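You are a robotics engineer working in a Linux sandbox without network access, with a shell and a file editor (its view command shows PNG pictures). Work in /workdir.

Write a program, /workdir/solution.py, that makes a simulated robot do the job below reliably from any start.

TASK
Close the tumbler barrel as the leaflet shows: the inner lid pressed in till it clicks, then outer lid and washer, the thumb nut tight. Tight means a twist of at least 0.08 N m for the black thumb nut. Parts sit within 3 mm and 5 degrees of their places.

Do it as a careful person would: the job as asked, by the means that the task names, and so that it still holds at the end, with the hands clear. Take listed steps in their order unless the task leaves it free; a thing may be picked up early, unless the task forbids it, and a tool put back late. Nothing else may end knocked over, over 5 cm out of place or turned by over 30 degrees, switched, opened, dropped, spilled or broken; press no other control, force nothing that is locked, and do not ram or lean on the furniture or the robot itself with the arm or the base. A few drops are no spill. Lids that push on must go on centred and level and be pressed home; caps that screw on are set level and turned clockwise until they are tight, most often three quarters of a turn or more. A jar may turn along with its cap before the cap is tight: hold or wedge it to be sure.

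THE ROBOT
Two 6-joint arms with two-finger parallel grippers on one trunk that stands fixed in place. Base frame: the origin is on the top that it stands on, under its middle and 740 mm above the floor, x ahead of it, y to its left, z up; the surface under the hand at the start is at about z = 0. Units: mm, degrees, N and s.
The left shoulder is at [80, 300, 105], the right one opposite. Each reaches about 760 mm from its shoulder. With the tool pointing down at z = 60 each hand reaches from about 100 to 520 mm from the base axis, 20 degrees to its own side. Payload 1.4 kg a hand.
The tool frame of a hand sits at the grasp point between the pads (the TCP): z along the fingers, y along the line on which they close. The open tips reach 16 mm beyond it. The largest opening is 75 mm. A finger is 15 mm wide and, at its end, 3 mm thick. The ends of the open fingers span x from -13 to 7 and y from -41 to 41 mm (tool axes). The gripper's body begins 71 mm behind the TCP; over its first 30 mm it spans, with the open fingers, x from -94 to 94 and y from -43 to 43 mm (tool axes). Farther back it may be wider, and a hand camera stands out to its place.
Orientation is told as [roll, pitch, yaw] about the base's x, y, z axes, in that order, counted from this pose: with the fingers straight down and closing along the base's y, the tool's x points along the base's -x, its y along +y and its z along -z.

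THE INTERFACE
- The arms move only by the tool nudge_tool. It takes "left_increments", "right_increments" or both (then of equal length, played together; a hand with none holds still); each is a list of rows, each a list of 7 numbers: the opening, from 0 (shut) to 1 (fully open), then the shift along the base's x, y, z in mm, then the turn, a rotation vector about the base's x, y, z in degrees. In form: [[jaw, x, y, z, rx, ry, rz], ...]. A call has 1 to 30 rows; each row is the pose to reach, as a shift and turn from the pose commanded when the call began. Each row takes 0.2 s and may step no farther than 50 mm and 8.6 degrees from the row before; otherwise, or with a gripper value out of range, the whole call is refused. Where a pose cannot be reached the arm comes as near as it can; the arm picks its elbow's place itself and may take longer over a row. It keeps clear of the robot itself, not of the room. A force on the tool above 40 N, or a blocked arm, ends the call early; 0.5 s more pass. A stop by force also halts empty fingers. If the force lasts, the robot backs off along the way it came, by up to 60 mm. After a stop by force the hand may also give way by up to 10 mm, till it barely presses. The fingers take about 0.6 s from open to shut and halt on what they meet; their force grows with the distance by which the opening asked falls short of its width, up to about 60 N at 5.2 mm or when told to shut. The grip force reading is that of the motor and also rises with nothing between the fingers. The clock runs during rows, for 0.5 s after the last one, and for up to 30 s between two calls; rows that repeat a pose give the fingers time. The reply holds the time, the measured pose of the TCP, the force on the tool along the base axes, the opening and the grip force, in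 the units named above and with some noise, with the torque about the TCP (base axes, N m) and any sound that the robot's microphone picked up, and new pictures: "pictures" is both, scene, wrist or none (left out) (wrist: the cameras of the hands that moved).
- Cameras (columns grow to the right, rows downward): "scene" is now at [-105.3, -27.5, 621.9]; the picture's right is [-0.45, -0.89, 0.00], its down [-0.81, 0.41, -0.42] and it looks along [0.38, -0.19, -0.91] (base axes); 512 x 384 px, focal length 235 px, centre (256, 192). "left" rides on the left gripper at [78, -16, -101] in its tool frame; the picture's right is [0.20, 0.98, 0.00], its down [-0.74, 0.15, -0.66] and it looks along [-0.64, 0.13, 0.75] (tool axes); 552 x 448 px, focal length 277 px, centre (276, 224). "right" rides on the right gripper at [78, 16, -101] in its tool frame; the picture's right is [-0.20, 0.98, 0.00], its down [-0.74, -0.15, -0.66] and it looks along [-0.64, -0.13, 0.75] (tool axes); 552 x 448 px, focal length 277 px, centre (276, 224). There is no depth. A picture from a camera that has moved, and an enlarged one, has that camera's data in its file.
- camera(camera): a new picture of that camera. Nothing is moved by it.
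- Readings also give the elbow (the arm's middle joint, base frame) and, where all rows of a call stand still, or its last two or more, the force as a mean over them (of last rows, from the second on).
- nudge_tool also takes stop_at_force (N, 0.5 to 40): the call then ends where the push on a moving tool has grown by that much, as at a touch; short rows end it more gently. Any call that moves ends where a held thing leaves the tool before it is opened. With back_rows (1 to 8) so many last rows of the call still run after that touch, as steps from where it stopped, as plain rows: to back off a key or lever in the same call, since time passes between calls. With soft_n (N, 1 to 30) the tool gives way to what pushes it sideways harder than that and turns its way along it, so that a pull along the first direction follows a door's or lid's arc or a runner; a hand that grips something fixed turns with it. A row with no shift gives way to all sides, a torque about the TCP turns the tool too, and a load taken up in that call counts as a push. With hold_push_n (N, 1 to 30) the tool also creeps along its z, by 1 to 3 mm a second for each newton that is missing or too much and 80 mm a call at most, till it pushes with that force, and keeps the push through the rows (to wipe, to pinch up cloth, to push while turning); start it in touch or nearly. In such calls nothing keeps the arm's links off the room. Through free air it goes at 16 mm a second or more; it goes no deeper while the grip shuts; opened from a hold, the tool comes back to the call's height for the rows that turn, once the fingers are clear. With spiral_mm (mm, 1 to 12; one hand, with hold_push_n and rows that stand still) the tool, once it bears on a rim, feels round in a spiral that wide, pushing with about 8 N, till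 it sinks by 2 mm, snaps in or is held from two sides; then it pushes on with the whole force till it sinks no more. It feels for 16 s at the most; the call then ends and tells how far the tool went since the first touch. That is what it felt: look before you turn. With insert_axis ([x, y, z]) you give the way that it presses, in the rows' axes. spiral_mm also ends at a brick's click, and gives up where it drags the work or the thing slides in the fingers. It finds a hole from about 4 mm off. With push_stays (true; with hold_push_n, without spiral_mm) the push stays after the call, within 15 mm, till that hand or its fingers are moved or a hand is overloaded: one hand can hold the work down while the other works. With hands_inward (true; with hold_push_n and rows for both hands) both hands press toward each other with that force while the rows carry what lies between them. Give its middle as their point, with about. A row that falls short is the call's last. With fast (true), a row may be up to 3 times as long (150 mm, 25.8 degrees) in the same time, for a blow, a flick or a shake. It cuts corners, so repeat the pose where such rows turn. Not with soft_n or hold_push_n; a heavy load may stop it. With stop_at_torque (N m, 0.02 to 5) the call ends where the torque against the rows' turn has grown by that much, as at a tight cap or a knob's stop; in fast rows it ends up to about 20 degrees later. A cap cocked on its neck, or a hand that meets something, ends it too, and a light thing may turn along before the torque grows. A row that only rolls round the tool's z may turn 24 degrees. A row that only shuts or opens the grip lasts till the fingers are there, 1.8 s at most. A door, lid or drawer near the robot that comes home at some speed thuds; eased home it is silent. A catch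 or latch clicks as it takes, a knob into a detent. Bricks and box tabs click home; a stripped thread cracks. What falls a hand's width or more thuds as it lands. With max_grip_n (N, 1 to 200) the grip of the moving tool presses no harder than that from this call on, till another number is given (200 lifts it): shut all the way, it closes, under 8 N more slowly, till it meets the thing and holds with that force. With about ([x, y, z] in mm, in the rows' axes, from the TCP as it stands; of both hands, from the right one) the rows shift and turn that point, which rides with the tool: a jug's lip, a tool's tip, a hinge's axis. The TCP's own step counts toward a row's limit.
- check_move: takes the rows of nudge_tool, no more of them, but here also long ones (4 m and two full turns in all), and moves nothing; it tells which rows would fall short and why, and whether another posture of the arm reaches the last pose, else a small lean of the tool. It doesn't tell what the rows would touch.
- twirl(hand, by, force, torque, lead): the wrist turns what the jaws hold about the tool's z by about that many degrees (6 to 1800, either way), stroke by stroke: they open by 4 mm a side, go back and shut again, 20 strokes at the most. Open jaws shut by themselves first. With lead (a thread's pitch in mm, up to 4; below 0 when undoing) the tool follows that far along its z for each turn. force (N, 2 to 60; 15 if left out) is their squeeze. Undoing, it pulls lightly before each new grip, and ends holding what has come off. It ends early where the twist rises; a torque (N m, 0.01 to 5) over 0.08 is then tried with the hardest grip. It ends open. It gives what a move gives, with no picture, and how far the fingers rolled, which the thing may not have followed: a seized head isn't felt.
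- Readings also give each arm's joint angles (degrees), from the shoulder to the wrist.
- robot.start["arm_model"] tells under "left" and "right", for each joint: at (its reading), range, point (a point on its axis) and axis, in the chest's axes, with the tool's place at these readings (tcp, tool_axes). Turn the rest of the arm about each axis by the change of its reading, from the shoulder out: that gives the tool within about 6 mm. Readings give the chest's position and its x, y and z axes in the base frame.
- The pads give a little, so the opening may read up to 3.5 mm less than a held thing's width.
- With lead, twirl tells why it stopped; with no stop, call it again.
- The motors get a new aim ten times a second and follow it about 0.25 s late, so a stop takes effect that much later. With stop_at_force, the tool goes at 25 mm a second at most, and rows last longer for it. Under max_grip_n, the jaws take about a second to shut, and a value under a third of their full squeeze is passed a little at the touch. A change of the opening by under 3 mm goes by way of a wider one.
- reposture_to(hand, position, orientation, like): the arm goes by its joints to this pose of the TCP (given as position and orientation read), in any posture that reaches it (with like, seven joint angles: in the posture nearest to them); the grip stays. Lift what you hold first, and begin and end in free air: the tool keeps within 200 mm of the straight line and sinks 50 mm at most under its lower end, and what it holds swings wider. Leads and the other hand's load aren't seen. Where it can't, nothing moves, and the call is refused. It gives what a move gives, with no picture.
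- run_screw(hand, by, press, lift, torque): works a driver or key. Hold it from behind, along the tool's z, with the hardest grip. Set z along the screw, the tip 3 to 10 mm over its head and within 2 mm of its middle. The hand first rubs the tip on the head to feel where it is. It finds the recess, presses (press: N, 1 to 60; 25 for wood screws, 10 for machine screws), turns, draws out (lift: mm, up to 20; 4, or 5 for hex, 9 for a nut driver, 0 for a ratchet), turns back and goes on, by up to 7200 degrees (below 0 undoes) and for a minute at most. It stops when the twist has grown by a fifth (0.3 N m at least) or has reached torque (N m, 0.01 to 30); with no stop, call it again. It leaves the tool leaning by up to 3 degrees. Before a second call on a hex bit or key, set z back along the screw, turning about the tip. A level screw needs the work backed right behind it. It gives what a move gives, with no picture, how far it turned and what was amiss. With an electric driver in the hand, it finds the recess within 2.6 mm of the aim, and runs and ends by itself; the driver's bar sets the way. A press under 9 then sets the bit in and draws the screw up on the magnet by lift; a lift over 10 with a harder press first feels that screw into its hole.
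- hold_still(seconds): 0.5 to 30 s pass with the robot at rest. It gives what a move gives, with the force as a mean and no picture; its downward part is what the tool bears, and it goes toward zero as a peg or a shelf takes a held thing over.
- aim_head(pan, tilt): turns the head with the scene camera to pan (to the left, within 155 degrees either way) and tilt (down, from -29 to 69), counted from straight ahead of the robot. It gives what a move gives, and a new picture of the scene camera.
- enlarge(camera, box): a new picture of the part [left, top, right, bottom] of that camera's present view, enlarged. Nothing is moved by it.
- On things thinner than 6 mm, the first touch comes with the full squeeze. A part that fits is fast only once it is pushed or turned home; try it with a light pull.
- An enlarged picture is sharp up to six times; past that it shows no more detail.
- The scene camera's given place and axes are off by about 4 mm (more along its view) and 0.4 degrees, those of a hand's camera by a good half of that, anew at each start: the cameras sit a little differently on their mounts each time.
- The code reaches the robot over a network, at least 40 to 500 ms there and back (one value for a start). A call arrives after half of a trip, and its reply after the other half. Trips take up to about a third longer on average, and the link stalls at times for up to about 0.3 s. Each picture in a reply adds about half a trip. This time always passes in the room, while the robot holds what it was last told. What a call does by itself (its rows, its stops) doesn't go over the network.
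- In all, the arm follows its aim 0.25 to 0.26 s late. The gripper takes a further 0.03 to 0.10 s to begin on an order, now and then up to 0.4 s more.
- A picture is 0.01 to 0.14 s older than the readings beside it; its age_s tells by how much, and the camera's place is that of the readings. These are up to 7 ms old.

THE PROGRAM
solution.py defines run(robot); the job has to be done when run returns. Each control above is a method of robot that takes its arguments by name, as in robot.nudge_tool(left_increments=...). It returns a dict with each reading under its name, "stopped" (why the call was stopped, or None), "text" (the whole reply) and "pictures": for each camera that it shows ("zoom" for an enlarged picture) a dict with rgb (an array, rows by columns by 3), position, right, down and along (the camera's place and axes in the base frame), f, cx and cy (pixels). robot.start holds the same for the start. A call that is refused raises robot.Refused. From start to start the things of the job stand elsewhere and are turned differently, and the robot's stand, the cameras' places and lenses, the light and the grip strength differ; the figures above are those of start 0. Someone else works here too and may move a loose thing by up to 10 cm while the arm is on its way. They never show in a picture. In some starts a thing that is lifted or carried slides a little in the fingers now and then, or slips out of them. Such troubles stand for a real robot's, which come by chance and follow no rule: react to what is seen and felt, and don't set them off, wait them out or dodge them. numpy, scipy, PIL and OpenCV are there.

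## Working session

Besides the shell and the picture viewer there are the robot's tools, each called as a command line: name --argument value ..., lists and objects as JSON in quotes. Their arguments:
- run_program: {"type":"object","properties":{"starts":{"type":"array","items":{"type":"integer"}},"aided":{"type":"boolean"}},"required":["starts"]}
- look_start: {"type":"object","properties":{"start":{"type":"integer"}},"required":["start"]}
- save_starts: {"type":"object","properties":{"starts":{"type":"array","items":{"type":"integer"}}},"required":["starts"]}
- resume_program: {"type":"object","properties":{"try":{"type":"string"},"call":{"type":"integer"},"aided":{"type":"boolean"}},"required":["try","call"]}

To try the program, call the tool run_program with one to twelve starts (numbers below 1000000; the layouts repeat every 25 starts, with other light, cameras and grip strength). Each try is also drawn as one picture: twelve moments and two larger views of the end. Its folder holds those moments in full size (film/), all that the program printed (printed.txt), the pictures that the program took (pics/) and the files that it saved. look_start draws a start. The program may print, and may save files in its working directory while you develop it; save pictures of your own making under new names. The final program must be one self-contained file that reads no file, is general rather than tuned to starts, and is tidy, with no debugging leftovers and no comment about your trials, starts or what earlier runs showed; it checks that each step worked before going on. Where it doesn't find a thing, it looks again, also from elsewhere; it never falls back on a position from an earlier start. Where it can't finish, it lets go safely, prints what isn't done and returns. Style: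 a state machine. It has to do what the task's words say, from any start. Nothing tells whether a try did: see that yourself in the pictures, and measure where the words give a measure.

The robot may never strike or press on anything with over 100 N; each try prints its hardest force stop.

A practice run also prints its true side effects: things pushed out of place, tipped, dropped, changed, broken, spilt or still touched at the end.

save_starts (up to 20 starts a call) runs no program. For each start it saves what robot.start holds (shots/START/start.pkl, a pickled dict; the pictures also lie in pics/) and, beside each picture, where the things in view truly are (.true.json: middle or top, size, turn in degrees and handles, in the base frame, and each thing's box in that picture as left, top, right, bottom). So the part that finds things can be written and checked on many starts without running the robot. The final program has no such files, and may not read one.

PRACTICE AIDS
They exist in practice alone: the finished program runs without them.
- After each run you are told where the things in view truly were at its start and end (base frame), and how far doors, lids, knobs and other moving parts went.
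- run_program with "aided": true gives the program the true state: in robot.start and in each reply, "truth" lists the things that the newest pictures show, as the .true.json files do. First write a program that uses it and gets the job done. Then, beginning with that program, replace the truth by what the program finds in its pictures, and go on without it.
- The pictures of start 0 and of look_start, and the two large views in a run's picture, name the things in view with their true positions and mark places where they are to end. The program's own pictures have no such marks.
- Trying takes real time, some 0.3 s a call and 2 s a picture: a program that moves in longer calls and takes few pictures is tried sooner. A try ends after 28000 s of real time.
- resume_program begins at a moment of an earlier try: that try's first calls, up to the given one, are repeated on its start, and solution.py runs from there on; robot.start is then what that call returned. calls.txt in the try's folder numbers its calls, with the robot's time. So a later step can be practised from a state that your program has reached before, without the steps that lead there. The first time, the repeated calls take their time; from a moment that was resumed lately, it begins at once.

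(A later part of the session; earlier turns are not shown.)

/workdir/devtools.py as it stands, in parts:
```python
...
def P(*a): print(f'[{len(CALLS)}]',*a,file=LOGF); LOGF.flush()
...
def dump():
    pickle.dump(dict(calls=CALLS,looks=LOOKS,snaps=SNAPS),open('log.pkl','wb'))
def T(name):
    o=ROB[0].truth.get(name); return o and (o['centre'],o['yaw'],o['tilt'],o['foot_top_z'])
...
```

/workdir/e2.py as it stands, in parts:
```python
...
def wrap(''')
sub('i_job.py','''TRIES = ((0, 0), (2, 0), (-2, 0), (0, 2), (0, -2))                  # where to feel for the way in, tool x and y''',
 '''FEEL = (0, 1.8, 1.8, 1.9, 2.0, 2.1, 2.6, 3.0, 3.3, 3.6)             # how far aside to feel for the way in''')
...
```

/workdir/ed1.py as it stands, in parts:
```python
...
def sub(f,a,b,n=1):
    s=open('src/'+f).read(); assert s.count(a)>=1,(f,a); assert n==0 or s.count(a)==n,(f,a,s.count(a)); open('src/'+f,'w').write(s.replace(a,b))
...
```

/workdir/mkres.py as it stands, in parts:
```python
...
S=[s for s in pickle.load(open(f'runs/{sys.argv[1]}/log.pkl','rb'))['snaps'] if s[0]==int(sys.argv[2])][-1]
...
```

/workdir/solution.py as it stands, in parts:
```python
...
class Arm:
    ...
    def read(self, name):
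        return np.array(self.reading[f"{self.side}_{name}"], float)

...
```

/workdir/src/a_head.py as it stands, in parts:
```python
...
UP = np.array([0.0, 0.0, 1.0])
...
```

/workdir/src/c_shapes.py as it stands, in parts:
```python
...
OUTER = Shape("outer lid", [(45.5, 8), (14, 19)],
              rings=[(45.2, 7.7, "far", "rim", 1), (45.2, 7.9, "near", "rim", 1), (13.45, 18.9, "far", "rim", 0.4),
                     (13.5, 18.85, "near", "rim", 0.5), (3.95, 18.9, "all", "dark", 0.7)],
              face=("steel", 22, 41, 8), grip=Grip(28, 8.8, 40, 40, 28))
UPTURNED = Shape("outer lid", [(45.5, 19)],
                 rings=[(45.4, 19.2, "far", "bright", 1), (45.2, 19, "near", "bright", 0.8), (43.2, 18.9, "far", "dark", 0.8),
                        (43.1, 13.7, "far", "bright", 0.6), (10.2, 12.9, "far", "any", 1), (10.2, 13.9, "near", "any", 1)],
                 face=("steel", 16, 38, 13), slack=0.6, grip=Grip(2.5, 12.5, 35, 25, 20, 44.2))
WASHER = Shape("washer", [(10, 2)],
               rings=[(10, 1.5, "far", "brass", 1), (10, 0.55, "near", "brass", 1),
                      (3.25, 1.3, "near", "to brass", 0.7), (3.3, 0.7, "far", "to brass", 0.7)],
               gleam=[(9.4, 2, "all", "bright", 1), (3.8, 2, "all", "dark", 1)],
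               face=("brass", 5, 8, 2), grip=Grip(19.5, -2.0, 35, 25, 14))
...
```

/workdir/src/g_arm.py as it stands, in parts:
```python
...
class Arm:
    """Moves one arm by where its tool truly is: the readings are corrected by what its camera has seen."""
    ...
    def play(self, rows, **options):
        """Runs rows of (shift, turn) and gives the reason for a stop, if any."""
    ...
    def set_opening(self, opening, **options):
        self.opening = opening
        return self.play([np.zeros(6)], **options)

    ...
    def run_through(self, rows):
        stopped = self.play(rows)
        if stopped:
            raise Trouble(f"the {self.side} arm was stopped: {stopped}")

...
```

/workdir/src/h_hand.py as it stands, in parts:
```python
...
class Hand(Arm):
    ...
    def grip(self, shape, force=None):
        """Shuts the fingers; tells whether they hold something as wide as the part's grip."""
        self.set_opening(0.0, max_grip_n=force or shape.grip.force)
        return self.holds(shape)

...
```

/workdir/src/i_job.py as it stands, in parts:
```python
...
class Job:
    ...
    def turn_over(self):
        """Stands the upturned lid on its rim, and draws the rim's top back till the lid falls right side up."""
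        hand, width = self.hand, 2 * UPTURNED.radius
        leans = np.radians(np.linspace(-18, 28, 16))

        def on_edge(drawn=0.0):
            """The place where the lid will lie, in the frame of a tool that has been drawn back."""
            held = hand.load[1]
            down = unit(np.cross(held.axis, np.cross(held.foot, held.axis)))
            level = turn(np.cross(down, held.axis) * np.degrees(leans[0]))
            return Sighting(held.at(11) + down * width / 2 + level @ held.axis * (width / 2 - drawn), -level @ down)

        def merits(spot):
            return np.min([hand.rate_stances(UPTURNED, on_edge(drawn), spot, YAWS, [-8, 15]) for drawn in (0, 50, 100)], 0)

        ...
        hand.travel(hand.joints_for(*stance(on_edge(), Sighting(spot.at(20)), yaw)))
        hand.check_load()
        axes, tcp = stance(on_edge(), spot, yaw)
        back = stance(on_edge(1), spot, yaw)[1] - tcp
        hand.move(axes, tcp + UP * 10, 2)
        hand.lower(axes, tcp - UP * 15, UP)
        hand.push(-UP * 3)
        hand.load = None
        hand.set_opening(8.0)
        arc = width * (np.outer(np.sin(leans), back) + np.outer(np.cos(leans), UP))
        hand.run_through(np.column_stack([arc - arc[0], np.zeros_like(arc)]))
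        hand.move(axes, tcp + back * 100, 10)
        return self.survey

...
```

```bash
cd /workdir && cat src/c_shapes.py src/f_room.py; cat devtools.py mk.sh st.py mkres.py x1.py ed1.py
```

```text
# ---------------------------------------------------------------- the parts

# How a part is taken: its width there, the height of the fingertips and of the approach above that, the squeeze,
# the most that the fingers may lean when they fit it, and how far from its axis they close.
Grip = namedtuple("Grip", "width tips rise force lean off", defaults=[0.0])
INNER = Shape("inner lid", [(36.5, 7), (9, 18), (3, 44)],
              rings=[(33.25, 6.7, "all", "to red", 1), (36.55, 5.5, "far", "red", 0.7), (36.4, 0.9, "near", "red", 0.4),
                     (9, 6.6, "near", "dark", 0.6), (9, 17.4, "near", "bright", 0.6)],
              face=("steel", 14, 29, 7), solids=[(9, 7, 18), (3.7, 18, 44)], grip=Grip(18, 8, 55, 40, 20))
OUTER = Shape("outer lid", [(45.5, 8), (14, 19)],
              rings=[(45.2, 7.7, "far", "rim", 1), (45.2, 7.9, "near", "rim", 1), (13.45, 18.9, "far", "rim", 0.4),
                     (13.5, 18.85, "near", "rim", 0.5), (3.95, 18.9, "all", "dark", 0.7)],
              face=("steel", 22, 41, 8), grip=Grip(28, 8.8, 40, 40, 28))
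UPTURNED = Shape("outer lid", [(45.5, 19)],
                 rings=[(45.4, 19.2, "far", "bright", 1), (45.2, 19, "near", "bright", 0.8), (43.2, 18.9, "far", "dark", 0.8),
                        (43.1, 13.7, "far", "bright", 0.6), (10.2, 12.9, "far", "any", 1), (10.2, 13.9, "near", "any", 1)],
                 face=("steel", 16, 38, 13), slack=0.6, grip=Grip(2.5, 12.5, 35, 25, 20, 44.2))
WASHER = Shape("washer", [(10, 2)],
               rings=[(10, 1.5, "far", "brass", 1), (10, 0.55, "near", "brass", 1),
                      (3.25, 1.3, "near", "to brass", 0.7), (3.3, 0.7, "far", "to brass", 0.7)],
               gleam=[(9.4, 2, "all", "bright", 1), (3.8, 2, "all", "dark", 1)],
               face=("brass", 5, 8, 2), grip=Grip(19.5, -2.0, 35, 25, 14))
NUT = Shape("thumb nut", [(14.4, 14)],
            rings=[(14.1, 13.4, "far", "dark", 1), (14.1, 4.5, "near", "dark", 1), (3.35, 13.6, "all", "dark", 0.7)],
            face=("black", 5, 11, 14), sides=[(14.1, 6, 12.5, "dark", 0.5)], slack=1.0, grip=Grip(27.5, 4.5, 40, 40, 20))
STUD_TIP = Shape("stud", [(2.1, 0)], rings=[(2.1, 0, "all", "rim", 1)], slack=0.3)
STUD_TOP = 112.0
# The height of each part's foot above the barrel's: where it belongs, and where it has to find its way in.
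SEAT = {INNER: 68.0, OUTER: 74.0, WASHER: 93.0, NUT: 95.0}
ENTRY = {INNER: 80.0, OUTER: 97.0, WASHER: STUD_TOP, NUT: STUD_TOP}


def seated(shape, count):
    """The first rings of a part, at its seat on the barrel."""
    return [(r, z + SEAT[shape], *rest) for r, z, *rest in shape.rings[:count]]


BAND = [(42, 1.6, "near", "dark", 0.4), (42.35, 25.3, "near", "orange", 1), (42.15, 49.5, "near", "to orange", 1)]
MOUTH = [(42, 78.5, "far", "dark", 1)]
BARREL = Shape("barrel", [(42, 80)], BAND + MOUTH + [(32, 67.7, "far", "dark", 0.5), (37, 78.2, "far", "dark", 0.3)],
               sides=[(42, 54, 78, "dark", 1)])
WITH_INNER = Shape("barrel", [(42, 80), (9, 85), (3, STUD_TOP)], BAND + MOUTH + seated(INNER, 1),
                   sides=BARREL.sides, solids=[(3.7, 85, STUD_TOP)])
WITH_OUTER = Shape("barrel", [(45.5, 82), (14, 95), (3, STUD_TOP)], BAND + seated(OUTER, 2), solids=[(45.5, 74, 82)])
CLOSED = Shape("barrel", [(45.5, 82), (14, STUD_TOP)], WITH_OUTER.rings, solids=WITH_OUTER.solids)
AFTER = {INNER: WITH_INNER, OUTER: WITH_OUTER, WASHER: WITH_OUTER, NUT: CLOSED}      # the barrel with each part on

# ---------------------------------------------------------------- what stands in the way

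POLE = (np.array([0.0, 0.0, 0.0]), np.array([-130.0, 0.0, 620.0]), 30.0)


def to_segment(points, a, b):
    along = np.clip(((points - a) * (b - a)).sum(-1) / ((b - a) ** 2).sum(-1), 0, 1)
    return np.linalg.norm(points - a - along[..., None] * (b - a), axis=-1)


def to_box(points, middle, half):
    over = np.abs(points - middle) - half
    return np.linalg.norm(np.maximum(over, 0), axis=-1) + np.minimum(over.max(-1), 0)


def to_post(points, foot, radius, top):
    """Distance to an upright cylinder."""
    out, up = np.hypot(points[..., 0] - foot[0], points[..., 1] - foot[1]) - radius, points[..., 2] - top
    return np.hypot(np.maximum(out, 0), np.maximum(up, 0)) + np.minimum(np.maximum(out, up), 0)


def own_frame(points, place):
    """Points in the frame of a thing at (x, y, yaw)."""
    return (points - place * [1, 1, 0]) @ spin(2, place[2])


class Stay:
    """What is known beforehand about a part for as long as it lies still: its place and lean, and their doubts."""

    def __init__(self, shape, pose, doubt, level):
        self.level = level
        self.values = np.r_[pose.at(shape.shoulder), 0, 0]
        self.doubts = np.array([doubt, doubt, 0.4, 0.15, 0.15] if level else [doubt, doubt, 8, 30, 30])


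class Room:
    """The things on the table, as far as they are known."""

    def __init__(self):
        self.leaflet = self.board = None
        self.parts, self.stays = {}, {}
        self.stale = set()              # parts that are no longer where they were last seen
        self.rib = None                 # where the washer lay
        self.misses = []                # places where a part was taken to be, and was not
        self.barrel = BARREL            # its shape with what has been put on it
        self.heard = ""

    @property
    def clicked(self):
        """Whether the inner lid has been heard to click in, and not to pop out again."""
        return self.heard.rfind("snap") > self.heard.rfind("pop")

    def rebuild(self, shape):
        """Notes that a part has become one with the barrel."""
        self.parts[shape], self.stays[shape] = self.parts.pop(self.barrel), self.stays.pop(self.barrel)
        self.barrel = shape

    def forget(self, shape):
        """Notes that a part is not where it was taken to be."""
        if shape is self.barrel:
            self.stale.add(shape)
        else:
            self.misses.append((shape, self.parts.pop(shape).foot))

    def knows(self, shape):
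        return shape in self.parts and shape not in self.stale or shape is OUTER and UPTURNED in self.parts

    def often_missed(self, shape, pose):
        return sum(missed is shape and norm(foot - pose.foot) < 15 for missed, foot in self.misses) > 1

    def on_barrel(self, pose):
        barrel = self.parts.get(self.barrel)
        return barrel is not None and pose.foot[2] > 50 and norm((pose.foot - barrel.foot)[:2]) < 55

    def put(self, shape, pose, doubt=50.0):
        """Notes a new resting place of a part."""
        past = float(self.past_board(pose.foot))
        flat = past < -0.6 * shape.radius - 6 or past > shape.radius + 6
        on_rib = shape is WASHER and self.on_rib(pose)
        ground = RIB_TOP if on_rib else self.ground(pose.foot)
        upright = angle(pose.axis, UP) < (25 if shape is WASHER else 5) and abs(pose.foot[2] - ground) < 6
        level = on_rib or flat and (upright or shape is self.barrel)
        if level:
            pose = Sighting([*pose.at(shape.shoulder / 2)[:2], ground], UP, pose.support)
        self.parts[shape], self.stays[shape] = pose, Stay(shape, pose, doubt, level)
        self.stale.discard(shape)
        if on_rib:
            self.rib = pose.foot

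    def update(self, shape, pose):
        """Notes a better measure of a part that has not been moved far."""
        if self.stays[shape].level and angle(pose.axis, UP) < 4:
            pose = Sighting(pose.at(shape.shoulder) - UP * shape.shoulder, UP, pose.support)
        self.parts[shape] = pose
        return pose

    def block_fixtures(self, view):
        """Hides the leaflet, the pole and the arms' feet in a picture."""
        if self.leaflet is not None:
            corners = [(x, y, z) for x in (-214, 214) for y, z in ((-98, 2), (55, 270), (98, 2))]
            view.block(laid_out(np.array(corners, float), self.leaflet[None])[0])
        view.block(balls=[(*(POLE[1] * t), 44 if t == 0 else 20) for t in np.linspace(0, 0.8, 40)])
        for axis in ARM_AXIS.values():
            view.block(axis + grid([-36, 36], [-98, 98], [4]), [(*axis[:2], z, 45) for z in (30, 70, 110)])

    def to_leaflet(self, points):
        if self.leaflet is None:
            return np.full(points.shape[:-1], 1e3)
        x, y, z = np.moveaxis(own_frame(points, self.leaflet), -1, 0)
        section = np.max([0.5 * z - 0.866 * (y + 96.5), 0.988 * (y - 98) + 0.155 * z, z - 266], 0)
        return np.where(section > 0, np.hypot(section, np.maximum(np.abs(x) - 210, 0)),
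                        np.maximum(section, np.abs(x) - 210))

    def past_board(self, points):
        """How far points lie outside the board's outline; negative inside."""
        if self.board is None:
            return np.full(np.shape(points)[:-1], 1e3)
        return to_box(own_frame(np.asarray(points), self.board)[..., :2], 0, BOARD_HALF)

    def ground(self, points):
        return np.where(self.past_board(points) < 0, BOARD_TOP, 0.0)

    def rested(self, shape, pose, eye):
        """Moves a sighting along the line of sight till the part rests on what is under it."""
        sight = pose.at(shape.shoulder) - eye
        for _ in range(2):
            under = np.concatenate([circle(pose, shape.radius * part, 0) for part in (0.3, 0.6, 0.9)])
            gap = np.sort(under[:, 2] - self.ground(under))[1]
            if shape is WASHER and self.on_rib(pose):
                gap = pose.foot[2] - RIB_TOP
            pose = Sighting(pose.foot - sight * gap / sight[2], pose.axis, pose.support, pose.seen)
        return pose

    def on_rib(self, pose):
        return (self.board is not None and pose.foot[2] < 2 * RIB_TOP
                and norm(np.abs(own_frame(pose.foot, self.board)[:2]) - RIB_PLACE) < 20)

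    def hints(self, shape):
        """Where a part is likely to lie."""
        if shape is not WASHER or self.board is None:
            return []
        return laid_out(grid(*np.outer(RIB_PLACE, [-1, 1]), [RIB_TOP]), self.board[None])[0]

    def could_lie(self, shape, pose):
        """Whether a sighting on the table is to be believed."""
        return (self.to_fixtures(pose.at(10)) > 0 and min(norm(pose.foot - axis) for axis in ARM_AXIS.values()) < 620
                and (shape is not WASHER or angle(pose.axis, UP) < 30) and not self.often_missed(shape, pose))

    def free_spots(self, shape):
        """Flat places between the things on the table where a part can be set down."""
        corners = [*ARM_AXIS.values(), *(part.foot for part in self.parts.values() if part.foot[2] < 50)]
        corners += list(laid_out(grid(*np.outer(BOARD_HALF, [-1, 1]), [0]), self.board[None])[0])
        corners += list(laid_out(grid([-210, 210], [-96], [0]), self.leaflet[None])[0])
        table = cv2.convexHull(np.array(corners, np.float32)[:, :2].copy())
        spots = grid(*(np.arange(low, high, 25.0) for low, high in WORK_AREA.T), [0])
        spots[:, 2] = self.ground(spots)
        free = (np.abs(self.past_board(spots)) > shape.radius + 8) & (self.to_things(spots, (shape,)) > shape.radius + 18)
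        return [spot for spot in spots[free] if cv2.pointPolygonTest(table, (spot[0], spot[1]), True) > shape.radius]

    def to_ground(self, points):
        over_board = np.hypot(np.maximum(self.past_board(points), 0), np.maximum(points[..., 2] - BOARD_TOP, 0))
        return np.minimum(points[..., 2], over_board)

    def to_fixtures(self, points):
        distance = np.minimum(self.to_leaflet(points), to_segment(points, *POLE[:2]) - POLE[2])
        distance = np.minimum(distance, to_post(points, POLE[0], 45, 120))
        for axis in ARM_AXIS.values():
            distance = np.minimum(distance, to_post(points, axis, 45, 140))
            distance = np.minimum(distance, to_box(points, axis, [38, 100, 8]))
        return distance

    def to_things(self, points, ignore=()):
        distance = self.to_fixtures(points)
        if self.rib is not None and WASHER not in ignore:
            distance = np.minimum(distance, to_post(points, self.rib, 16, RIB_TOP))
        for shape, part in self.parts.items():
            if shape not in ignore:
                for radius, top in shape.bulk:
                    rise = radius * np.hypot(*part.axis[:2])
                    distance = np.minimum(distance, to_post(points, part.at(top), radius, part.at(top)[2] + rise))
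        return distance

import pickle,time,traceback,io,base64,zlib
LOGF=open('log.txt','w'); CALLS=[]; LOOKS=[]; ROB=[None]; SNAPS=[]; JOB=[None]; RESUME=None; HOOKS={}
np.set_printoptions(precision=2,suppress=True,linewidth=200)
def P(*a): print(f'[{len(CALLS)}]',*a,file=LOGF); LOGF.flush()
GN={id(v):k for k,v in list(globals().items()) if isinstance(v,Shape) or (isinstance(v,type) and v.__module__==View.__module__)}
class Spy:
    def __init__(s,robot): s._r=robot; s.start=robot.start; s.Refused=robot.Refused; s.truth={}; ROB[0]=s
    def __getattr__(s,n):
        if n.startswith('_'): raise AttributeError(n)
        f=getattr(s._r,n)
        def g(**k):
            try: r=f(**k)
            except s.Refused as e:
                CALLS.append((n,k,{'refused':str(e)})); P('REFUSED',e); raise
            CALLS.append((n,k,{a:b for a,b in r.items() if a!='pictures'}))
            for o in r.get('truth') or []: s.truth[o['name']]=o
            if r.get('stopped'): P('STOP',r['stopped'][:200])
            if r.get('heard'): P('HEARD',r['heard'])
            if 'spiral_mm' in k: P('SPIRAL',r['text'][-400:].replace('\n',' | '))
            return r
        return g
_locate=locate
def locate(view,shape,guess,*a,**k):
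    p=_locate(view,shape,guess,*a,**k)
    if view.size[0]<600 and a[0]>0:
        h=JOB[0] and JOB[0].hand
        LOOKS.append(dict(call=len(CALLS),name=GN[id(shape)],jpg=cv2.imencode('.png',view.rgb.astype(np.uint8))[1],pos=view.pos,axes=view.axes,f=view.f,centre=view.centre,blocked=np.packbits(view.blocked),guess=(guess.foot,guess.axis),args=a,fit=(p.foot,p.axis,p.support,p.seen),hand=h and (h.side,h.joints,*h.pose()),held=bool(h and h.load and h.load[0] is shape)))
        w=p.moved(*h.pose()).foot if view.pos[2]<0 else p.foot
        P(' look',len(LOOKS)-1,GN[id(shape)],'foot',p.foot,'off',p.foot-guess.foot,f'tilt {angle(p.axis,guess.axis):.1f} sup {p.support:.2f} seen {p.seen:.2f} at',w)
    return p
def dump():
    pickle.dump(dict(calls=CALLS,looks=LOOKS,snaps=SNAPS),open('log.pkl','wb'))
def T(name):
    o=ROB[0].truth.get(name); return o and (o['centre'],o['yaw'],o['tilt'],o['foot_top_z'])
def S(h,t=''):
    a,p=h.pose(); P(t,'tcp',p,f'roll {h.joints[5]:.0f}','F',np.array(h.reading.get(h.side+'_mean force',h.read('ft_force'))),'M',h.read('ft_torque'),'w',h.read('grip_width'))
class Pk(pickle.Pickler):
    def persistent_id(s,o):
        if o is ROB[0]: return 'robot'
        if isinstance(o,dict) and 'pictures' in o: return 'reading'
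        if isinstance(o,np.ndarray) and o.size>100000: return ('zeros',o.shape,str(o.dtype))
        return GN.get(id(o))
class Un(pickle.Unpickler):
    def persistent_load(s,k): return ROB[0] if k=='robot' else ROB[0].start if k=='reading' else np.zeros(k[1],k[2]) if isinstance(k,tuple) else globals()[k]
def snap(job):
    b=io.BytesIO(); Pk(b).dump(job); return base64.b64encode(zlib.compress(b.getvalue())).decode()
DEPTH=[0]
def logged(name):
    f=getattr(Job,name)
    def g(self):
        if not DEPTH[0]:
            SNAPS.append((len(CALLS),name,snap(self)))
            P('==',name,self.todo and GN[id(self.part)],self.hand.side,f"t={self.hand.reading['t']:.0f}")
        DEPTH[0]+=1
        try:
            if name in HOOKS: HOOKS[name](self)
            r=f(self)
        except Trouble as e:
            P('TROUBLE',e); raise
        except Exception: P(traceback.format_exc()[-900:]); raise
        finally: DEPTH[0]-=1
        if name=='survey': P({s.name:p.foot.round(0).tolist() for s,p in self.room.parts.items()},self.room.board)
        if name=='choose': P('tilt',self.tilt,'aside',self.aside and self.aside.foot,'err',self.hand.errors)
        return r
    g.__name__=name; setattr(Job,name,g)
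for n in 'survey sweep search_barrel choose pick set_aside turn_over carry insert press let_go inspect screw finish recover give_up'.split(): logged(n)
_lower=Arm.lower
def lower(s,*a,**k):
    r=_lower(s,*a,**k); S(s,f'lowered, left {r:.1f}'); return r
Arm.lower=lower
_sink=Arm.sink
def sink(s,*a,**k):
    r=_sink(s,*a,**k); S(s,f'sunk, left {r:.1f}'); return r
Arm.sink=sink
_rub=Arm.rub
def rub(s,a,t,*b):
    r=_rub(s,a,t,*b); S(s,f'rubbed {r-t}'); return r
Arm.rub=rub
_fe=Hand.fit_errors
def fe(s):
    r=_fe(s)
    if r[1]>s.misfit+15: P(f'MISFIT +{r[1]-s.misfit:.0f} marks {len(s.marks)}')
    return r
Hand.fit_errors=fe
_wheel=Hand.wheel
def wheel(s,held,tg,a,b,*c,**k):
    r=_wheel(s,held,tg,a,b,*c,**k); S(s,f'wheel {a:.0f}>{b:.0f} at {yaw_of(held,tg,s.pose()[0]):.0f}')
    if k and s.robot.truth: P(T('black thumb nut'),T('tumbler barrel')[:2],T('inner lid')[1],T('outer lid')[1])
    return r
Hand.wheel=wheel
_sits=Job.sits
def sits(s,p):
    r=_sits(s,p); P('SITS',s.part.name,r,p.foot-s.seat().foot,f'tilt {angle(p.axis,s.seat().axis):.1f} sup {p.support:.2f}'); return r
Job.sits=sits
def run(robot):
    robot=Spy(robot)
    try:
        if RESUME:
            job=JOB[0]=Un(io.BytesIO(zlib.decompress(base64.b64decode(RESUME[1])))).load()
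            r=robot.hold_still(seconds=0.5)
            for h in job.hands:
                h.reading=r; h.__dict__.setdefault('barred',[])
                if 'lookouts' not in h.__dict__:
                    h.chance=np.random.default_rng(0); h.eye_known=h.__dict__['ready']; h.lookouts=[h.joints]*3*h.eye_known; h.misfit=_fe(h)[1] if h.marks else 0.
            for o,d in ((job,dict(origin=None,tries=0)),(job.room,dict(stale=set(),rib=None))):
                for k,v in d.items(): o.__dict__.setdefault(k,v)
            job.run(getattr(job,RESUME[0]))
        else:
            job=JOB[0]=Job(robot); job.run(job.survey)
    except Exception: P(traceback.format_exc()[-1200:]); print('EXC')
    dump()
#!/bin/bash
cd /workdir; cat src/[a-z]_*.py "$@" > solution.py
import sys,glob,re
for f in sorted(glob.glob(f'runs/{sys.argv[1]}_*/log.txt')):
    out=[];cur=None
    for l in open(f):
        m=re.search(r'== (\w+) (.*) (left|right) t=(\d+)',l)
        if m:
            cur=m[1]; t=m[4]
            if cur in('insert',): out.append(m[2][:3].upper()+m[3][0]+':')
            elif cur in('set_aside','sweep','search_barrel','give_up','finish','turn_over'): out.append('<'+cur+'>')
        elif 'TROUBLE' in l: out.append('!'+l.split('TROUBLE')[1].strip()[:48]+'!')
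        elif 'HEARD' in l: out.append(l.split()[-1])
        elif 'sunk' in l and cur=='insert': out.append(l.split()[3])
        elif 'rubbed' in l: out.append('rub')
        elif 'STOP' in l: out.append('T' if 'torque' in l else 'STOP('+l[20:90].strip()+')')
        elif 'Traceback' in l or 'REFUSED' in l: out.append('EXC')
        last=l if l.strip() else last
    print(f.split('/')[1][4:],' '.join(out),'t='+t,last.split()[0])
# mkres.py run call [extra.py]: solution.py resumes with the job's state at that call
import pickle,sys,subprocess
S=[s for s in pickle.load(open(f'runs/{sys.argv[1]}/log.pkl','rb'))['snaps'] if s[0]==int(sys.argv[2])][-1]
open('res.py','w').write(f'RESUME=({S[1]!r},{S[2]!r})\n'); print(S[:2],len(S[2]))
subprocess.run(['./mk.sh','devtools.py','res.py']+sys.argv[3:])
_rt=Arm.run_through
def rt(s,rows):
    if len(rows)==16:
        S(s,'before draw'); s.robot.camera(camera=s.side); P(T('outer lid'))
        _rt(s,rows); S(s,'after draw'); s.robot.camera(camera=s.side); P(T('outer lid'))
    else: _rt(s,rows)
Arm.run_through=rt
def stop(j):
    if j.part is WASHER or j.troubles>5 or j.part is OUTER: dump(); raise SystemExit
HOOKS['choose']=stop
import re
def sub(f,a,b,n=1):
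    s=open('src/'+f).read(); assert s.count(a)>=1,(f,a); assert n==0 or s.count(a)==n,(f,a,s.count(a)); open('src/'+f,'w').write(s.replace(a,b))
def between(f,a,b,new):
    s=open('src/'+f).read(); i=s.index(a); j=s.index(b,i) if b else len(s); open('src/'+f,'w').write(s[:i]+new+s[j:])
```

```bash
cd /workdir && cat > e3.py <<'EOF'
from ed1 import *
sub('i_job.py','''        hand.set_opening(8.0)
        arc = width * (np.outer(np.sin(leans), back) + np.outer(np.cos(leans), UP))
        hand.run_through(np.column_stack([arc - arc[0], np.zeros_like(arc)]))
''','''        hand.grip(UPTURNED, 5.0)
        arc = width * (np.outer(np.sin(leans), back) + np.outer(np.cos(leans), UP))
        hand.play(np.column_stack([arc - arc[0], np.zeros_like(arc)]))
        hand.set_opening(10.0)
''')
EOF
python3 e3.py && cat > x1.py <<'EOF'
_pl=Arm.play
NT=[0]
def pl(s,rows,**k):
    if len(rows)==16 and not np.any(np.array(rows)[:,3:]):
        NT[0]+=1
        S(s,'before draw'); s.robot.camera(camera=s.side); P(T('outer lid'))
        r=_pl(s,rows,**k); S(s,'after draw'); s.robot.camera(camera=s.side); P(T('outer lid'))
        return r
    return _pl(s,rows,**k)
Arm.play=pl
def stop(j):
    if j.part is WASHER or j.troubles>4 or j.part is OUTER or NT[0]>=2: dump(); raise SystemExit
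HOOKS['choose']=stop
EOF
python3 mkres.py 017_start54 18 x1.py; cat src/e_scene.py | head -120
```

```text
(18, 'pick') 5500

# ---------------------------------------------------------------- finding things with the head camera

# Brightness of the leaflet's printed face in cells of 15 mm, from the top left.
LEAFLET_PRINT = np.array([[float(cell) for cell in row] for row in """
    9887668878777766799999999999 9887777788877777789999999999 8899973689987768998766999868
    8999975899987779998777999878 8853369999889998767899999999 8610017997568997545799987999
    8500006984337997555899987999 8500016983336996444798877888 8511227984346987334787776778
    8610127984447987334887766777 7875578898678888756877766677 6688852799976888887767667788
    7888876898741478889986568888 8886799997553557889854445788 8887789897344447888644344588
    8876678886011117888543034588 8854568886111127888543234588 7843358886111127888644444688
    7853358888310148888864446888 6766677777766677777877677777""".split()], np.float32)
WORK_AREA = np.array([[-90.0, -590.0], [710.0, 410.0]])
BOARD_HALF, BOARD_TOP = np.array([115.0, 100.0]), 9.0
RIB_PLACE, RIB_TOP = np.array([50.0, 55.0]), 17.0      # the washer lies ready on a rib across the board


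def grid(*ranges):
    return np.stack(np.meshgrid(*ranges, indexing="ij"), -1).reshape(-1, len(ranges))


def laid_out(points, places):
    """Points of a thing's own frame in the base frame, for each of its places (x, y, yaw)."""
    return np.einsum("nij,kj->nki", spin(2, places[:, 2]), points) + (places * [1, 1, 0])[:, None]


def best_place(score, places, pace):
    """The place (x, y, yaw) that scores best among those given, refined by ever smaller steps."""
    scores = np.concatenate([score(chunk, True) for chunk in np.array_split(places, len(places) // 3000 + 1)])
    found = []
    for place in places[np.argsort(-scores)[:6]]:
        for size in (1, 0.6, 0.35, 0.2, 0.1, 0.05):
            near = place + grid(*[np.linspace(-1, 1, 5)] * 3) * pace * size
            fine = score(near, False)
            place = near[fine.argmax()]
        found.append((float(fine.max()), tuple(place)))
    merit, place = max(found)
    return np.array(place), merit


def find_leaflet(view):
    """The leaflet's place (x, y, yaw), or None."""
    def score(places, coarse):
        cell = 30.0 if coarse else 15.0
        wanted = cv2.resize(LEAFLET_PRINT, None, fx=15 / cell, fy=15 / cell, interpolation=cv2.INTER_AREA).ravel()
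        up, sideways = grid(np.arange(300 - cell / 2, 0, -cell), np.arange(-210 + cell / 2, 210, cell)).T
        pixels = view.project(laid_out(np.stack([sideways, 0.5 * up - 96.5, 0.866 * up], 1), places))
        shown = view.shows(pixels)
        count = np.maximum(shown.sum(1, keepdims=True), 1)
        a, b = view.sample(pixels, view.f * cell / 1900).mean(-1) * shown, wanted * shown
        a, b = ((x - x.sum(1, keepdims=True) / count) * shown for x in (a, b))
        return (a * b).sum(1) / np.sqrt((a * a).sum(1) * (b * b).sum(1) + 1e3) * np.sqrt(shown.mean(1))

    places = grid(np.arange(100, 700, 25.0), np.arange(-500, 500, 25.0), np.arange(-180, 180, 10.0))
    facing = (spin(2, places[:, 2])[:, :2, 1] * (places[:, :2] - view.pos[:2])).sum(1) > -100
    place, merit = best_place(score, places[facing], np.array([20.0, 20.0, 8.0]))
    return place if merit > 0.6 else None


def stitch(whole, tiles):
    """One sharp picture out of enlarged tiles, with the whole picture filling in around them."""
    gain = tiles[0]["f"] / whole["f"]
    rgb = cv2.resize(np.asarray(whole["rgb"], np.float32), None, fx=gain, fy=gain, interpolation=cv2.INTER_LINEAR)
    for tile in tiles:
        sharp = np.asarray(tile["rgb"], np.float32)
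        left, top = (max(int(round(whole[c] * gain - tile[c])), 0) for c in ("cx", "cy"))
        region = rgb[top:top + sharp.shape[0], left:left + sharp.shape[1]]
        sharp = sharp[:region.shape[0], :region.shape[1]]
        region[:] = sharp * np.median((region + 1) / (cv2.GaussianBlur(sharp, (0, 0), gain / 2) + 1), (0, 1))
    return View(dict(whole, rgb=rgb, f=tiles[0]["f"], cx=whole["cx"] * gain, cy=whole["cy"] * gain))


def find_board(view):
    """The wooden board's place (x, y, yaw), or None."""
    along = np.linspace(-0.85, 0.85, 7)
    outward = np.repeat([[1, 0], [-1, 0], [0, 1], [0, -1]], len(along), 0)
    edge = (outward + np.abs(outward[:, ::-1]) * np.tile(along, 4)[:, None]) * BOARD_HALF

    def warmth(places, offset):
        points = np.column_stack([edge + outward * offset, np.full(len(edge), BOARD_TOP - 2)])
        pixels = view.project(laid_out(points, places))
        colour = view.sample(pixels, max(0.4 * abs(offset), 1.0))
        return np.where(view.shows(pixels), (colour[..., 0] - colour[..., 2]) / (colour.mean(-1) + 25), np.nan)

    def score(places, coarse):
        steps = [warmth(places, -offset) - warmth(places, offset) for offset in ((16,) if coarse else (2.5, 6, 12))]
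        return np.nan_to_num(np.clip(np.array(steps) / 0.3, -1, 1), nan=0.2).mean((0, 2))

    places = grid(*(np.arange(low + 60, high - 60, 16.0) for low, high in WORK_AREA.T), np.arange(0, 180, 10.0))
    place, merit = best_place(score, places, np.array([12.0, 12.0, 6.0]))
    return place if merit > 0.4 else None


def lean_doubt(shape):
    """How far a part may lean as it lies on the table."""
    return 0.3 if shape.grip is None else 10.0 if shape is WASHER else 20.0


def candidates(view, shape, hints=()):
    """Sightings of what may be the part, at the hinted places or anywhere in the work area, the likeliest first."""
    places = []
    for x, y in grid(*(np.arange(low + 40, high, 80.0) for low, high in WORK_AREA.T)):
        pixels = view.project(grid(*[np.arange(-44, 45, 4.0)] * 2, [0]) + [x, y, 4])
        colours = view.sample(pixels[view.shows(pixels)], 1.5)
        if len(colours) > 20 and np.ptp(colours, axis=0).max() > 0.3 * np.median(colours):
            for look in shape.looks:
                places += likely_places(view, look, Sighting([x, y, 4]), 40, 0.08 * shape.radius + 1.4, 3)
    found = [locate(view, shape, Sighting(hint), 18, 10, 8) for hint in hints]
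    found = [pose for pose in found if pose.support > 0.5]
    for place in sorted(places, key=lambda p: -p.support)[:12]:
        if all(norm((place.foot - other.foot)[:2]) > 0.7 * shape.radius for other in found):
            found.append(locate(view, shape, place, 0, min(lean_doubt(shape), 10 if found else 90), 8))
    return sorted(found, key=lambda pose: -pose.support * min(1.5 * pose.seen, 1))
```

resume_program --try "017_start54" --call 139 --aided true

```text
start 54: the program ran to its end; ended at 467 s after 155 calls; force stops 0; side effects: none; picture: runs/022_start54/film.png
truly, at the start (base frame, mm): tumbler barrel middle [175.0, 212.0, 40.0], turned 153.0 degrees; outer lid middle [234.0, -195.0, 19.0], turned -74.0 degrees; inner lid middle [242.0, -51.0, 31.0], turned -43.0 degrees; black thumb nut middle [281.0, 93.0, 7.0], turned -145.0 degrees; purple display cloth middle [386.0, -501.0, 16.0], its own corners [[361.0, -488.0, 1.0], [365.0, -599.0, 1.0], [334.0, -558.0, 3.0], [462.0, -469.0, 1.0]], 31% lying open; tumbler barrel leaflet middle [436.0, 63.0, 133.0], turned -89.0 degrees; lid board middle [179.0, -93.0, 9.0], turned -81.0 degrees; yellow dusting cloth middle [163.0, -562.0, 21.0], its own corners [[224.0, -541.0, 1.0], [181.0, -633.0, 1.0], [125.0, -586.0, 1.0], [163.0, -456.0, 1.0]], 22% lying open
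truly, at the end (base frame, mm): tumbler barrel middle [175.0, 212.0, 40.0], turned 153.0 degrees; outer lid middle [285.0, -45.0, 14.0], turned -49.0 degrees; inner lid middle [175.0, 212.0, 90.0], turned 70.0 degrees; black thumb nut middle [281.0, 93.0, 7.0], turned -145.0 degrees; purple display cloth middle [386.0, -501.0, 16.0], its own corners [[361.0, -488.0, 1.0], [365.0, -599.0, 1.0], [334.0, -558.0, 3.0], [462.0, -469.0, 1.0]], 31% lying open; yellow dusting cloth middle [163.0, -562.0, 21.0], its own corners [[224.0, -541.0, 1.0], [181.0, -633.0, 1.0], [125.0, -586.0, 1.0], [163.0, -456.0, 1.0]], 22% lying open; tumbler barrel leaflet middle [436.0, 63.0, 133.0], turned -89.0 degrees; lid board middle [179.0, -91.0, 9.0], turned -81.0 degrees
Trouble: the right arm was stopped on its way: stopped in row 20 (right hand): the held thing left the tool; the commanded pose is now the measured one
Trouble: the fingers do not get down beside the outer lid
```

```bash
cd /workdir; cut -c1-220 runs/022_start54/log.txt | tail -70; ls runs/022_start54/pics | tail -30
```

```text
[1] == pick UPTURNED right t=209
[4]  look 0 UPTURNED foot [-1.55 46.81 65.88] off [-1.91  1.3   2.15] tilt 0.5 sup 0.73 seen 0.94 at [193.73  86.93  -2.15]
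[6]  look 1 UPTURNED foot [ 1.4  44.98 42.43] off [ 0.41  0.12 -0.42] tilt 0.3 sup 0.71 seen 0.92 at [193.39  85.31   0.15]
[12] lowered, left -1.5 tcp [231.03  63.56  25.97] roll -3 F [1.4 1.7 1.7] M [0.01 0.03 0.02] w 22.7
[16]  look 2 UPTURNED foot [-2.75 43.82 32.27] off [-2.42  0.11  6.16] tilt 1.2 sup 0.68 seen 0.86 at [194.14  88.95  30.4 ]
[16] == turn_over UPTURNED right t=229
[17] STOP stopped in row 20 (right hand): the held thing left the tool; the commanded pose is now the measured one
[17] TROUBLE the right arm was stopped on its way: stopped in row 20 (right hand): the held thing left the tool; the commanded pose is now the measured one
[17] == recover UPTURNED right t=236
[19] == search_barrel OUTER right t=239
[22]  look 3 WITH_INNER foot [  5.68 -17.32 233.11] off [ 2.06 -1.79 -0.92] tilt 1.3 sup 0.92 seen 0.98 at [177.58 217.87   0.37]
[23]  look 4 WITH_OUTER foot [  5.98 -18.57 244.  ] off [ 2.37 -3.04  9.96] tilt 3.3 sup 0.45 seen 0.99 at [178.68 221.44  -9.93]
[24]  look 5 OUTER foot [-16.34  -7.1  186.89] off [ 6.3   0.04 21.21] tilt 14.0 sup 0.28 seen 0.90 at [176.68 221.95  52.41]
[25]  look 6 OUTER foot [-24.11 -15.93 134.47] off [  6.91 -12.28 -10.09] tilt 17.8 sup 0.22 seen 1.00 at [187.54 204.55 102.07]
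[26]  look 7 OUTER foot [-55.38 -16.08 267.16] off [-29.83 -10.16 108.83] tilt 1.1 sup 0.74 seen 1.00 at [200.98 283.16  -8.5 ]
[26] == survey OUTER right t=243
[34]  look 8 OUTER foot [300.66  26.27 -22.06] off [ 18.25   2.33 -27.64] tilt 4.7 sup 0.62 seen 1.00 at [300.66  26.27 -22.06]
[34] {'thumb nut': [283.0, 102.0, 0.0], 'washer': [117.0, -46.0, 17.0], 'barrel': [179.0, 219.0, 0.0], 'outer lid': [277.0, 23.0, 9.0]} [179.2 -86.3  99.1]
[34] == choose UPTURNED right t=261
[34] tilt 0 aside None err [-0.4   0.36 -0.05  0.59  2.94  0.28 -1.16  0.06 12.24 -3.49]
[34] == pick UPTURNED left t=209
[37]  look 9 UPTURNED foot [-3.08 45.45 76.99] off [-3.47  4.4  11.83] tilt 1.3 sup 0.70 seen 0.91 at [282.01  22.5   -2.99]
[39]  look 10 UPTURNED foot [-0.13 46.55 42.85] off [-0.29 -0.36  1.21] tilt 0.2 sup 0.74 seen 0.86 at [280.4   22.49  -3.15]
[48] lowered, left 0.3 tcp [241.98   0.02  25.31] roll -1 F [ 1.8 -1.8  5.2] M [ 0.09 -0.06  0.01] w 22.0
[53]  look 11 UPTURNED foot [-0.26 44.7  29.45] off [-0.91  1.18  1.31] tilt 2.4 sup 0.73 seen 0.79 at [280.9   23.29  30.57]
[53] == turn_over UPTURNED left t=299
[55]  look 12 UPTURNED foot [-0.23 44.58 29.71] off [ 0.03 -0.12  0.26] tilt 0.5 sup 0.62 seen 0.79 at [ 228.54 -182.88   69.83]
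[69] lowered, left 8.6 tcp [ 226.39 -170.16   93.64] roll 87 F [-0.5   0.91  3.13] M [0.16 0.02 0.06] w 2.2
[71] before draw tcp [ 226.55 -169.76   93.61] roll 87 F [ 0.1  -0.43  2.51] M [0.06 0.06 0.01] w 2.6
[72] ([227.0, -184.0, 52.0], -179.0, 107, [-12.0, 116.0])
[73] after draw tcp [ 208.57 -104.46   94.24] roll 87 F [ 0.7 -2.8  1.9] M [0.04 0.02 0.03] w 3.4
[74] ([213.0, -136.0, 55.0], -163.0, 85, [-10.0, 120.0])
[76] == survey OUTER left t=344
[84]  look 13 OUTER foot [ 257.35 -220.56  -26.46] off [ 16.2   -8.74 -26.52] tilt 0.6 sup 0.67 seen 1.00 at [ 257.35 -220.56  -26.46]
[84] {'thumb nut': [283.0, 102.0, 0.0], 'washer': [117.0, -46.0, 17.0], 'barrel': [179.0, 219.0, 0.0], 'outer lid': [230.0, -203.0, 14.0]} [179.2 -86.3  99.1]
[84] == choose UPTURNED left t=349
[84] tilt 0 aside None err [ 0.06  0.63  0.41  0.3  -1.56 -0.98 -1.11  0.72  6.82 -0.79]
[84] == pick UPTURNED right t=261
[87]  look 14 UPTURNED foot [-4.94 37.52 73.05] off [-4.47 -4.02  8.25] tilt 0.7 sup 0.69 seen 0.94 at [ 233.29 -204.47    4.32]
[89]  look 15 UPTURNED foot [ 0.81 45.87 41.52] off [ 0.95  0.5  -0.29] tilt 0.4 sup 0.71 seen 0.92 at [ 231.24 -203.11    4.69]
[101] lowered, left 4.6 tcp [ 224.89 -254.97   20.77] roll -3 F [ 3.1 -6.4 19.9] M [-0.44  0.01  0.  ] w 22.6
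[101] TROUBLE the fingers do not get down beside the outer lid
[101] == recover UPTURNED right t=388
[105] == choose UPTURNED right t=393
[105] tilt 0 aside None err [-0.08  0.69  0.43  0.32 -1.51 -0.83 -0.97 -0.67  6.68 -0.69]
[105] == pick UPTURNED right t=393
[108]  look 16 UPTURNED foot [-2.58 43.31 62.78] off [-0.8  -1.42 -0.5 ] tilt 0.1 sup 0.68 seen 0.94 at [ 231.64 -204.7     4.6 ]
[110]  look 17 UPTURNED foot [ 0.58 45.49 42.02] off [0.62 0.38 0.23] tilt 0.3 sup 0.69 seen 0.91 at [ 231.04 -202.26    3.85]
[115] lowered, left 0.1 tcp [ 200.54 -239.4    21.91] roll -34 F [ 1.  -4.4  5. ] M [ 0.01 -0.01  0.  ] w 22.4
[120]  look 18 UPTURNED foot [-4.47 44.75 29.72] off [-4.18  0.99  1.78] tilt 13.1 sup 0.61 seen 0.86 at [ 234.58 -203.59   35.75]
[120] == turn_over UPTURNED right t=415
[123]  look 19 UPTURNED foot [-4.08 44.69 30.39] off [ 0.39 -0.05  0.68] tilt 0.4 sup 0.64 seen 0.86 at [268.04 -48.26  69.  ]
[131] lowered, left 12.5 tcp [251.71 -56.96  97.38] roll 67 F [-0.4  0.2  2.4] M [-0.11  0.01  0.04] w 2.1
[133] before draw tcp [252.08 -57.25  97.2 ] roll 67 F [ 1.11  1.86 -0.21] M [-0.01  0.01 -0.06] w 2.5
[134] ([258.0, -58.0, 52.0], -54.0, 108, [4.0, 99.0])
[135] after draw tcp [196.77 -96.67 100.98] roll 45 F [1.2 2.5 2.3] M [0.1  0.02 0.13] w 2.8
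[136] ([216.0, -89.0, 55.0], -58.0, 87, [7.0, 103.0])
[146] == survey OUTER right t=450
[154]  look 20 OUTER foot [302.08 -37.94  -7.45] off [ 12.94   1.19 -12.7 ] tilt 4.9 sup 0.67 seen 1.00 at [302.08 -37.94  -7.45]
[155]  look 21 UPTURNED foot [269.62 -37.09  23.61] off [-3.36  0.61  5.62] tilt 1.0 sup 0.67 seen 1.00 at [269.62 -37.09  23.61]
[155] {'thumb nut': [283.0, 102.0, 0.0], 'washer': [117.0, -46.0, 17.0], 'barrel': [179.0, 219.0, 0.0], 'outer lid': [288.0, -37.0, 14.0]} [179.2 -86.3  99.1]
[155] == choose OUTER right t=455
264_zoom.json
264_zoom.png
267_zoom.json
267_zoom.png
287_zoom.json
287_zoom.png
289_zoom.json
289_zoom.png
300_zoom.json
300_zoom.png
303_zoom.json
303_zoom.png
315_right.json
315_right.png
317_right.json
317_right.png
330_scene.json
330_scene.png
331_zoom.json
331_zoom.png
332_zoom.json
332_zoom.png
333_zoom.json
333_zoom.png
334_zoom.json
334_zoom.png
335_zoom.json
335_zoom.png
336_zoom.json
336_zoom.png
```

```bash
cd /workdir && cat > e3.py <<'EOF'
from ed1 import *
sub('i_job.py','np.linspace(-18, 28, 16)','np.linspace(-18, 40, 16)')
sub('i_job.py','YAWS, [-8, 15])','YAWS, [-18, 15])')
sub('i_job.py','hand.grip(UPTURNED, 5.0)','hand.grip(UPTURNED, 4.0)')
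sub('i_job.py','''np.outer(np.cos(leans), UP))
''','''np.outer(np.cos(leans) - 0.15 * leans, UP))      # pressing ever harder
''')
sub('i_job.py','tcp + back * 100, 10)','tcp + back * 100 - UP * 10, 10)')
EOF
python3 e3.py && sed -i 's/ or j.part is OUTER or NT\[0\]>=2/ or j.part is OUTER or NT[0]>=3/' x1.py && python3 mkres.py 017_start54 18 x1.py
```

```text
(18, 'pick') 5500
```

resume_program --try "017_start54" --call 139 --aided true

```text
start 54: the program ran to its end; ended at 277 s after 45 calls; force stops 0; side effects: none; picture: runs/023_start54/film.png
truly, at the start (base frame, mm): tumbler barrel middle [175.0, 212.0, 40.0], turned 153.0 degrees; outer lid middle [234.0, -195.0, 19.0], turned -74.0 degrees; inner lid middle [242.0, -51.0, 31.0], turned -43.0 degrees; black thumb nut middle [281.0, 93.0, 7.0], turned -145.0 degrees; purple display cloth middle [386.0, -501.0, 16.0], its own corners [[361.0, -488.0, 1.0], [365.0, -599.0, 1.0], [334.0, -558.0, 3.0], [462.0, -469.0, 1.0]], 31% lying open; tumbler barrel leaflet middle [436.0, 63.0, 133.0], turned -89.0 degrees; lid board middle [179.0, -93.0, 9.0], turned -81.0 degrees; yellow dusting cloth middle [163.0, -562.0, 21.0], its own corners [[224.0, -541.0, 1.0], [181.0, -633.0, 1.0], [125.0, -586.0, 1.0], [163.0, -456.0, 1.0]], 22% lying open
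truly, at the end (base frame, mm): tumbler barrel middle [175.0, 212.0, 40.0], turned 153.0 degrees; outer lid middle [247.0, -84.0, 19.0], turned 180.0 degrees; inner lid middle [175.0, 212.0, 90.0], turned 70.0 degrees; black thumb nut middle [281.0, 93.0, 7.0], turned -145.0 degrees; purple display cloth middle [386.0, -501.0, 16.0], its own corners [[361.0, -488.0, 1.0], [365.0, -599.0, 1.0], [334.0, -558.0, 3.0], [462.0, -469.0, 1.0]], 31% lying open; yellow dusting cloth middle [163.0, -562.0, 21.0], its own corners [[224.0, -541.0, 1.0], [181.0, -633.0, 1.0], [125.0, -586.0, 1.0], [163.0, -456.0, 1.0]], 22% lying open; tumbler barrel leaflet middle [436.0, 63.0, 133.0], turned -89.0 degrees; lid board middle [179.0, -93.0, 9.0], turned -81.0 degrees
```

```bash
cd /workdir; cut -c1-200 runs/023_start54/log.txt | grep -v " look [0-9]* [OW]" | tail -50
```

```text
[1] == pick UPTURNED right t=209
[4]  look 0 UPTURNED foot [-1.55 46.81 65.87] off [-1.91  1.3   2.15] tilt 0.5 sup 0.73 seen 0.94 at [193.73  86.93  -2.14]
[6]  look 1 UPTURNED foot [ 1.77 45.   42.37] off [ 0.42  0.12 -0.38] tilt 0.3 sup 0.71 seen 0.92 at [193.39  85.3    0.11]
[12] lowered, left 0.2 tcp [230.82  63.32  27.65] roll -3 F [ 0.5  1.9 -0.1] M [ 0.02  0.05 -0.01] w 22.7
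[16]  look 2 UPTURNED foot [-2.44 43.93 31.94] off [-1.53  0.34  4.17] tilt 1.0 sup 0.66 seen 0.86 at [193.61  88.13  32.61]
[16] == turn_over UPTURNED right t=229
[18]  look 3 UPTURNED foot [-2.21 43.64 32.43] off [ 0.23 -0.29  0.49] tilt 0.7 sup 0.65 seen 0.86 at [274.57 -64.75  71.09]
[28] lowered, left 12.3 tcp [260.84 -71.25  97.57] roll 67 F [ 0.3 -1.8  3. ] M [-0.07  0.05  0.02] w 1.2
[30] before draw tcp [261.51 -73.05  97.53] roll 67 F [-0.78  2.1   0.96] M [-0.03  0.01 -0.01] w 1.6
[31] ([267.0, -73.0, 51.0], 88.0, 108, [-12.0, 115.0])
[32] STOP stopped in row 15 (right hand): the held thing left the tool; the commanded pose is now the measured one
[32] after draw tcp [ 195.18 -100.83   84.78] roll 36 F [ 1.6 -4.3 -0.1] M [0.14 0.06 0.  ] w 0.0
[33] ([247.0, -84.0, 19.0], 180.0, 0, [9.0, 28.0])
[35] == survey OUTER right t=258
[43]  look 4 UPTURNED foot [246.3  -76.43   2.89] off [-0.06  0.44  0.74] tilt 0.9 sup 0.45 seen 1.00 at [246.3  -76.43   2.89]
[44]  look 5 UPTURNED foot [ -52.52 -309.31   -4.03] off [ -8.62 -11.46  -7.32] tilt 36.1 sup 0.08 seen 1.00 at [ -52.52 -309.31   -4.03]
[45]  look 6 UPTURNED foot [526.58 332.83 -13.95] off [ 17.43  35.94 -18.39] tilt 61.5 sup 0.09 seen 0.32 at [526.58 332.83 -13.95]
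[45] {'thumb nut': [283.0, 102.0, 0.0], 'washer': [117.0, -46.0, 17.0], 'barrel': [177.0, 221.0, 1.0], 'outer lid': [248.0, -77.0, 10.0]} [179.2 -86.3  99.1]
[45] == choose OUTER right t=265
```

```bash
cd /workdir && ./mk.sh devtools.py && python3 -c "import ast;ast.parse(open('solution.py').read())"
```

```text
(no output)
```

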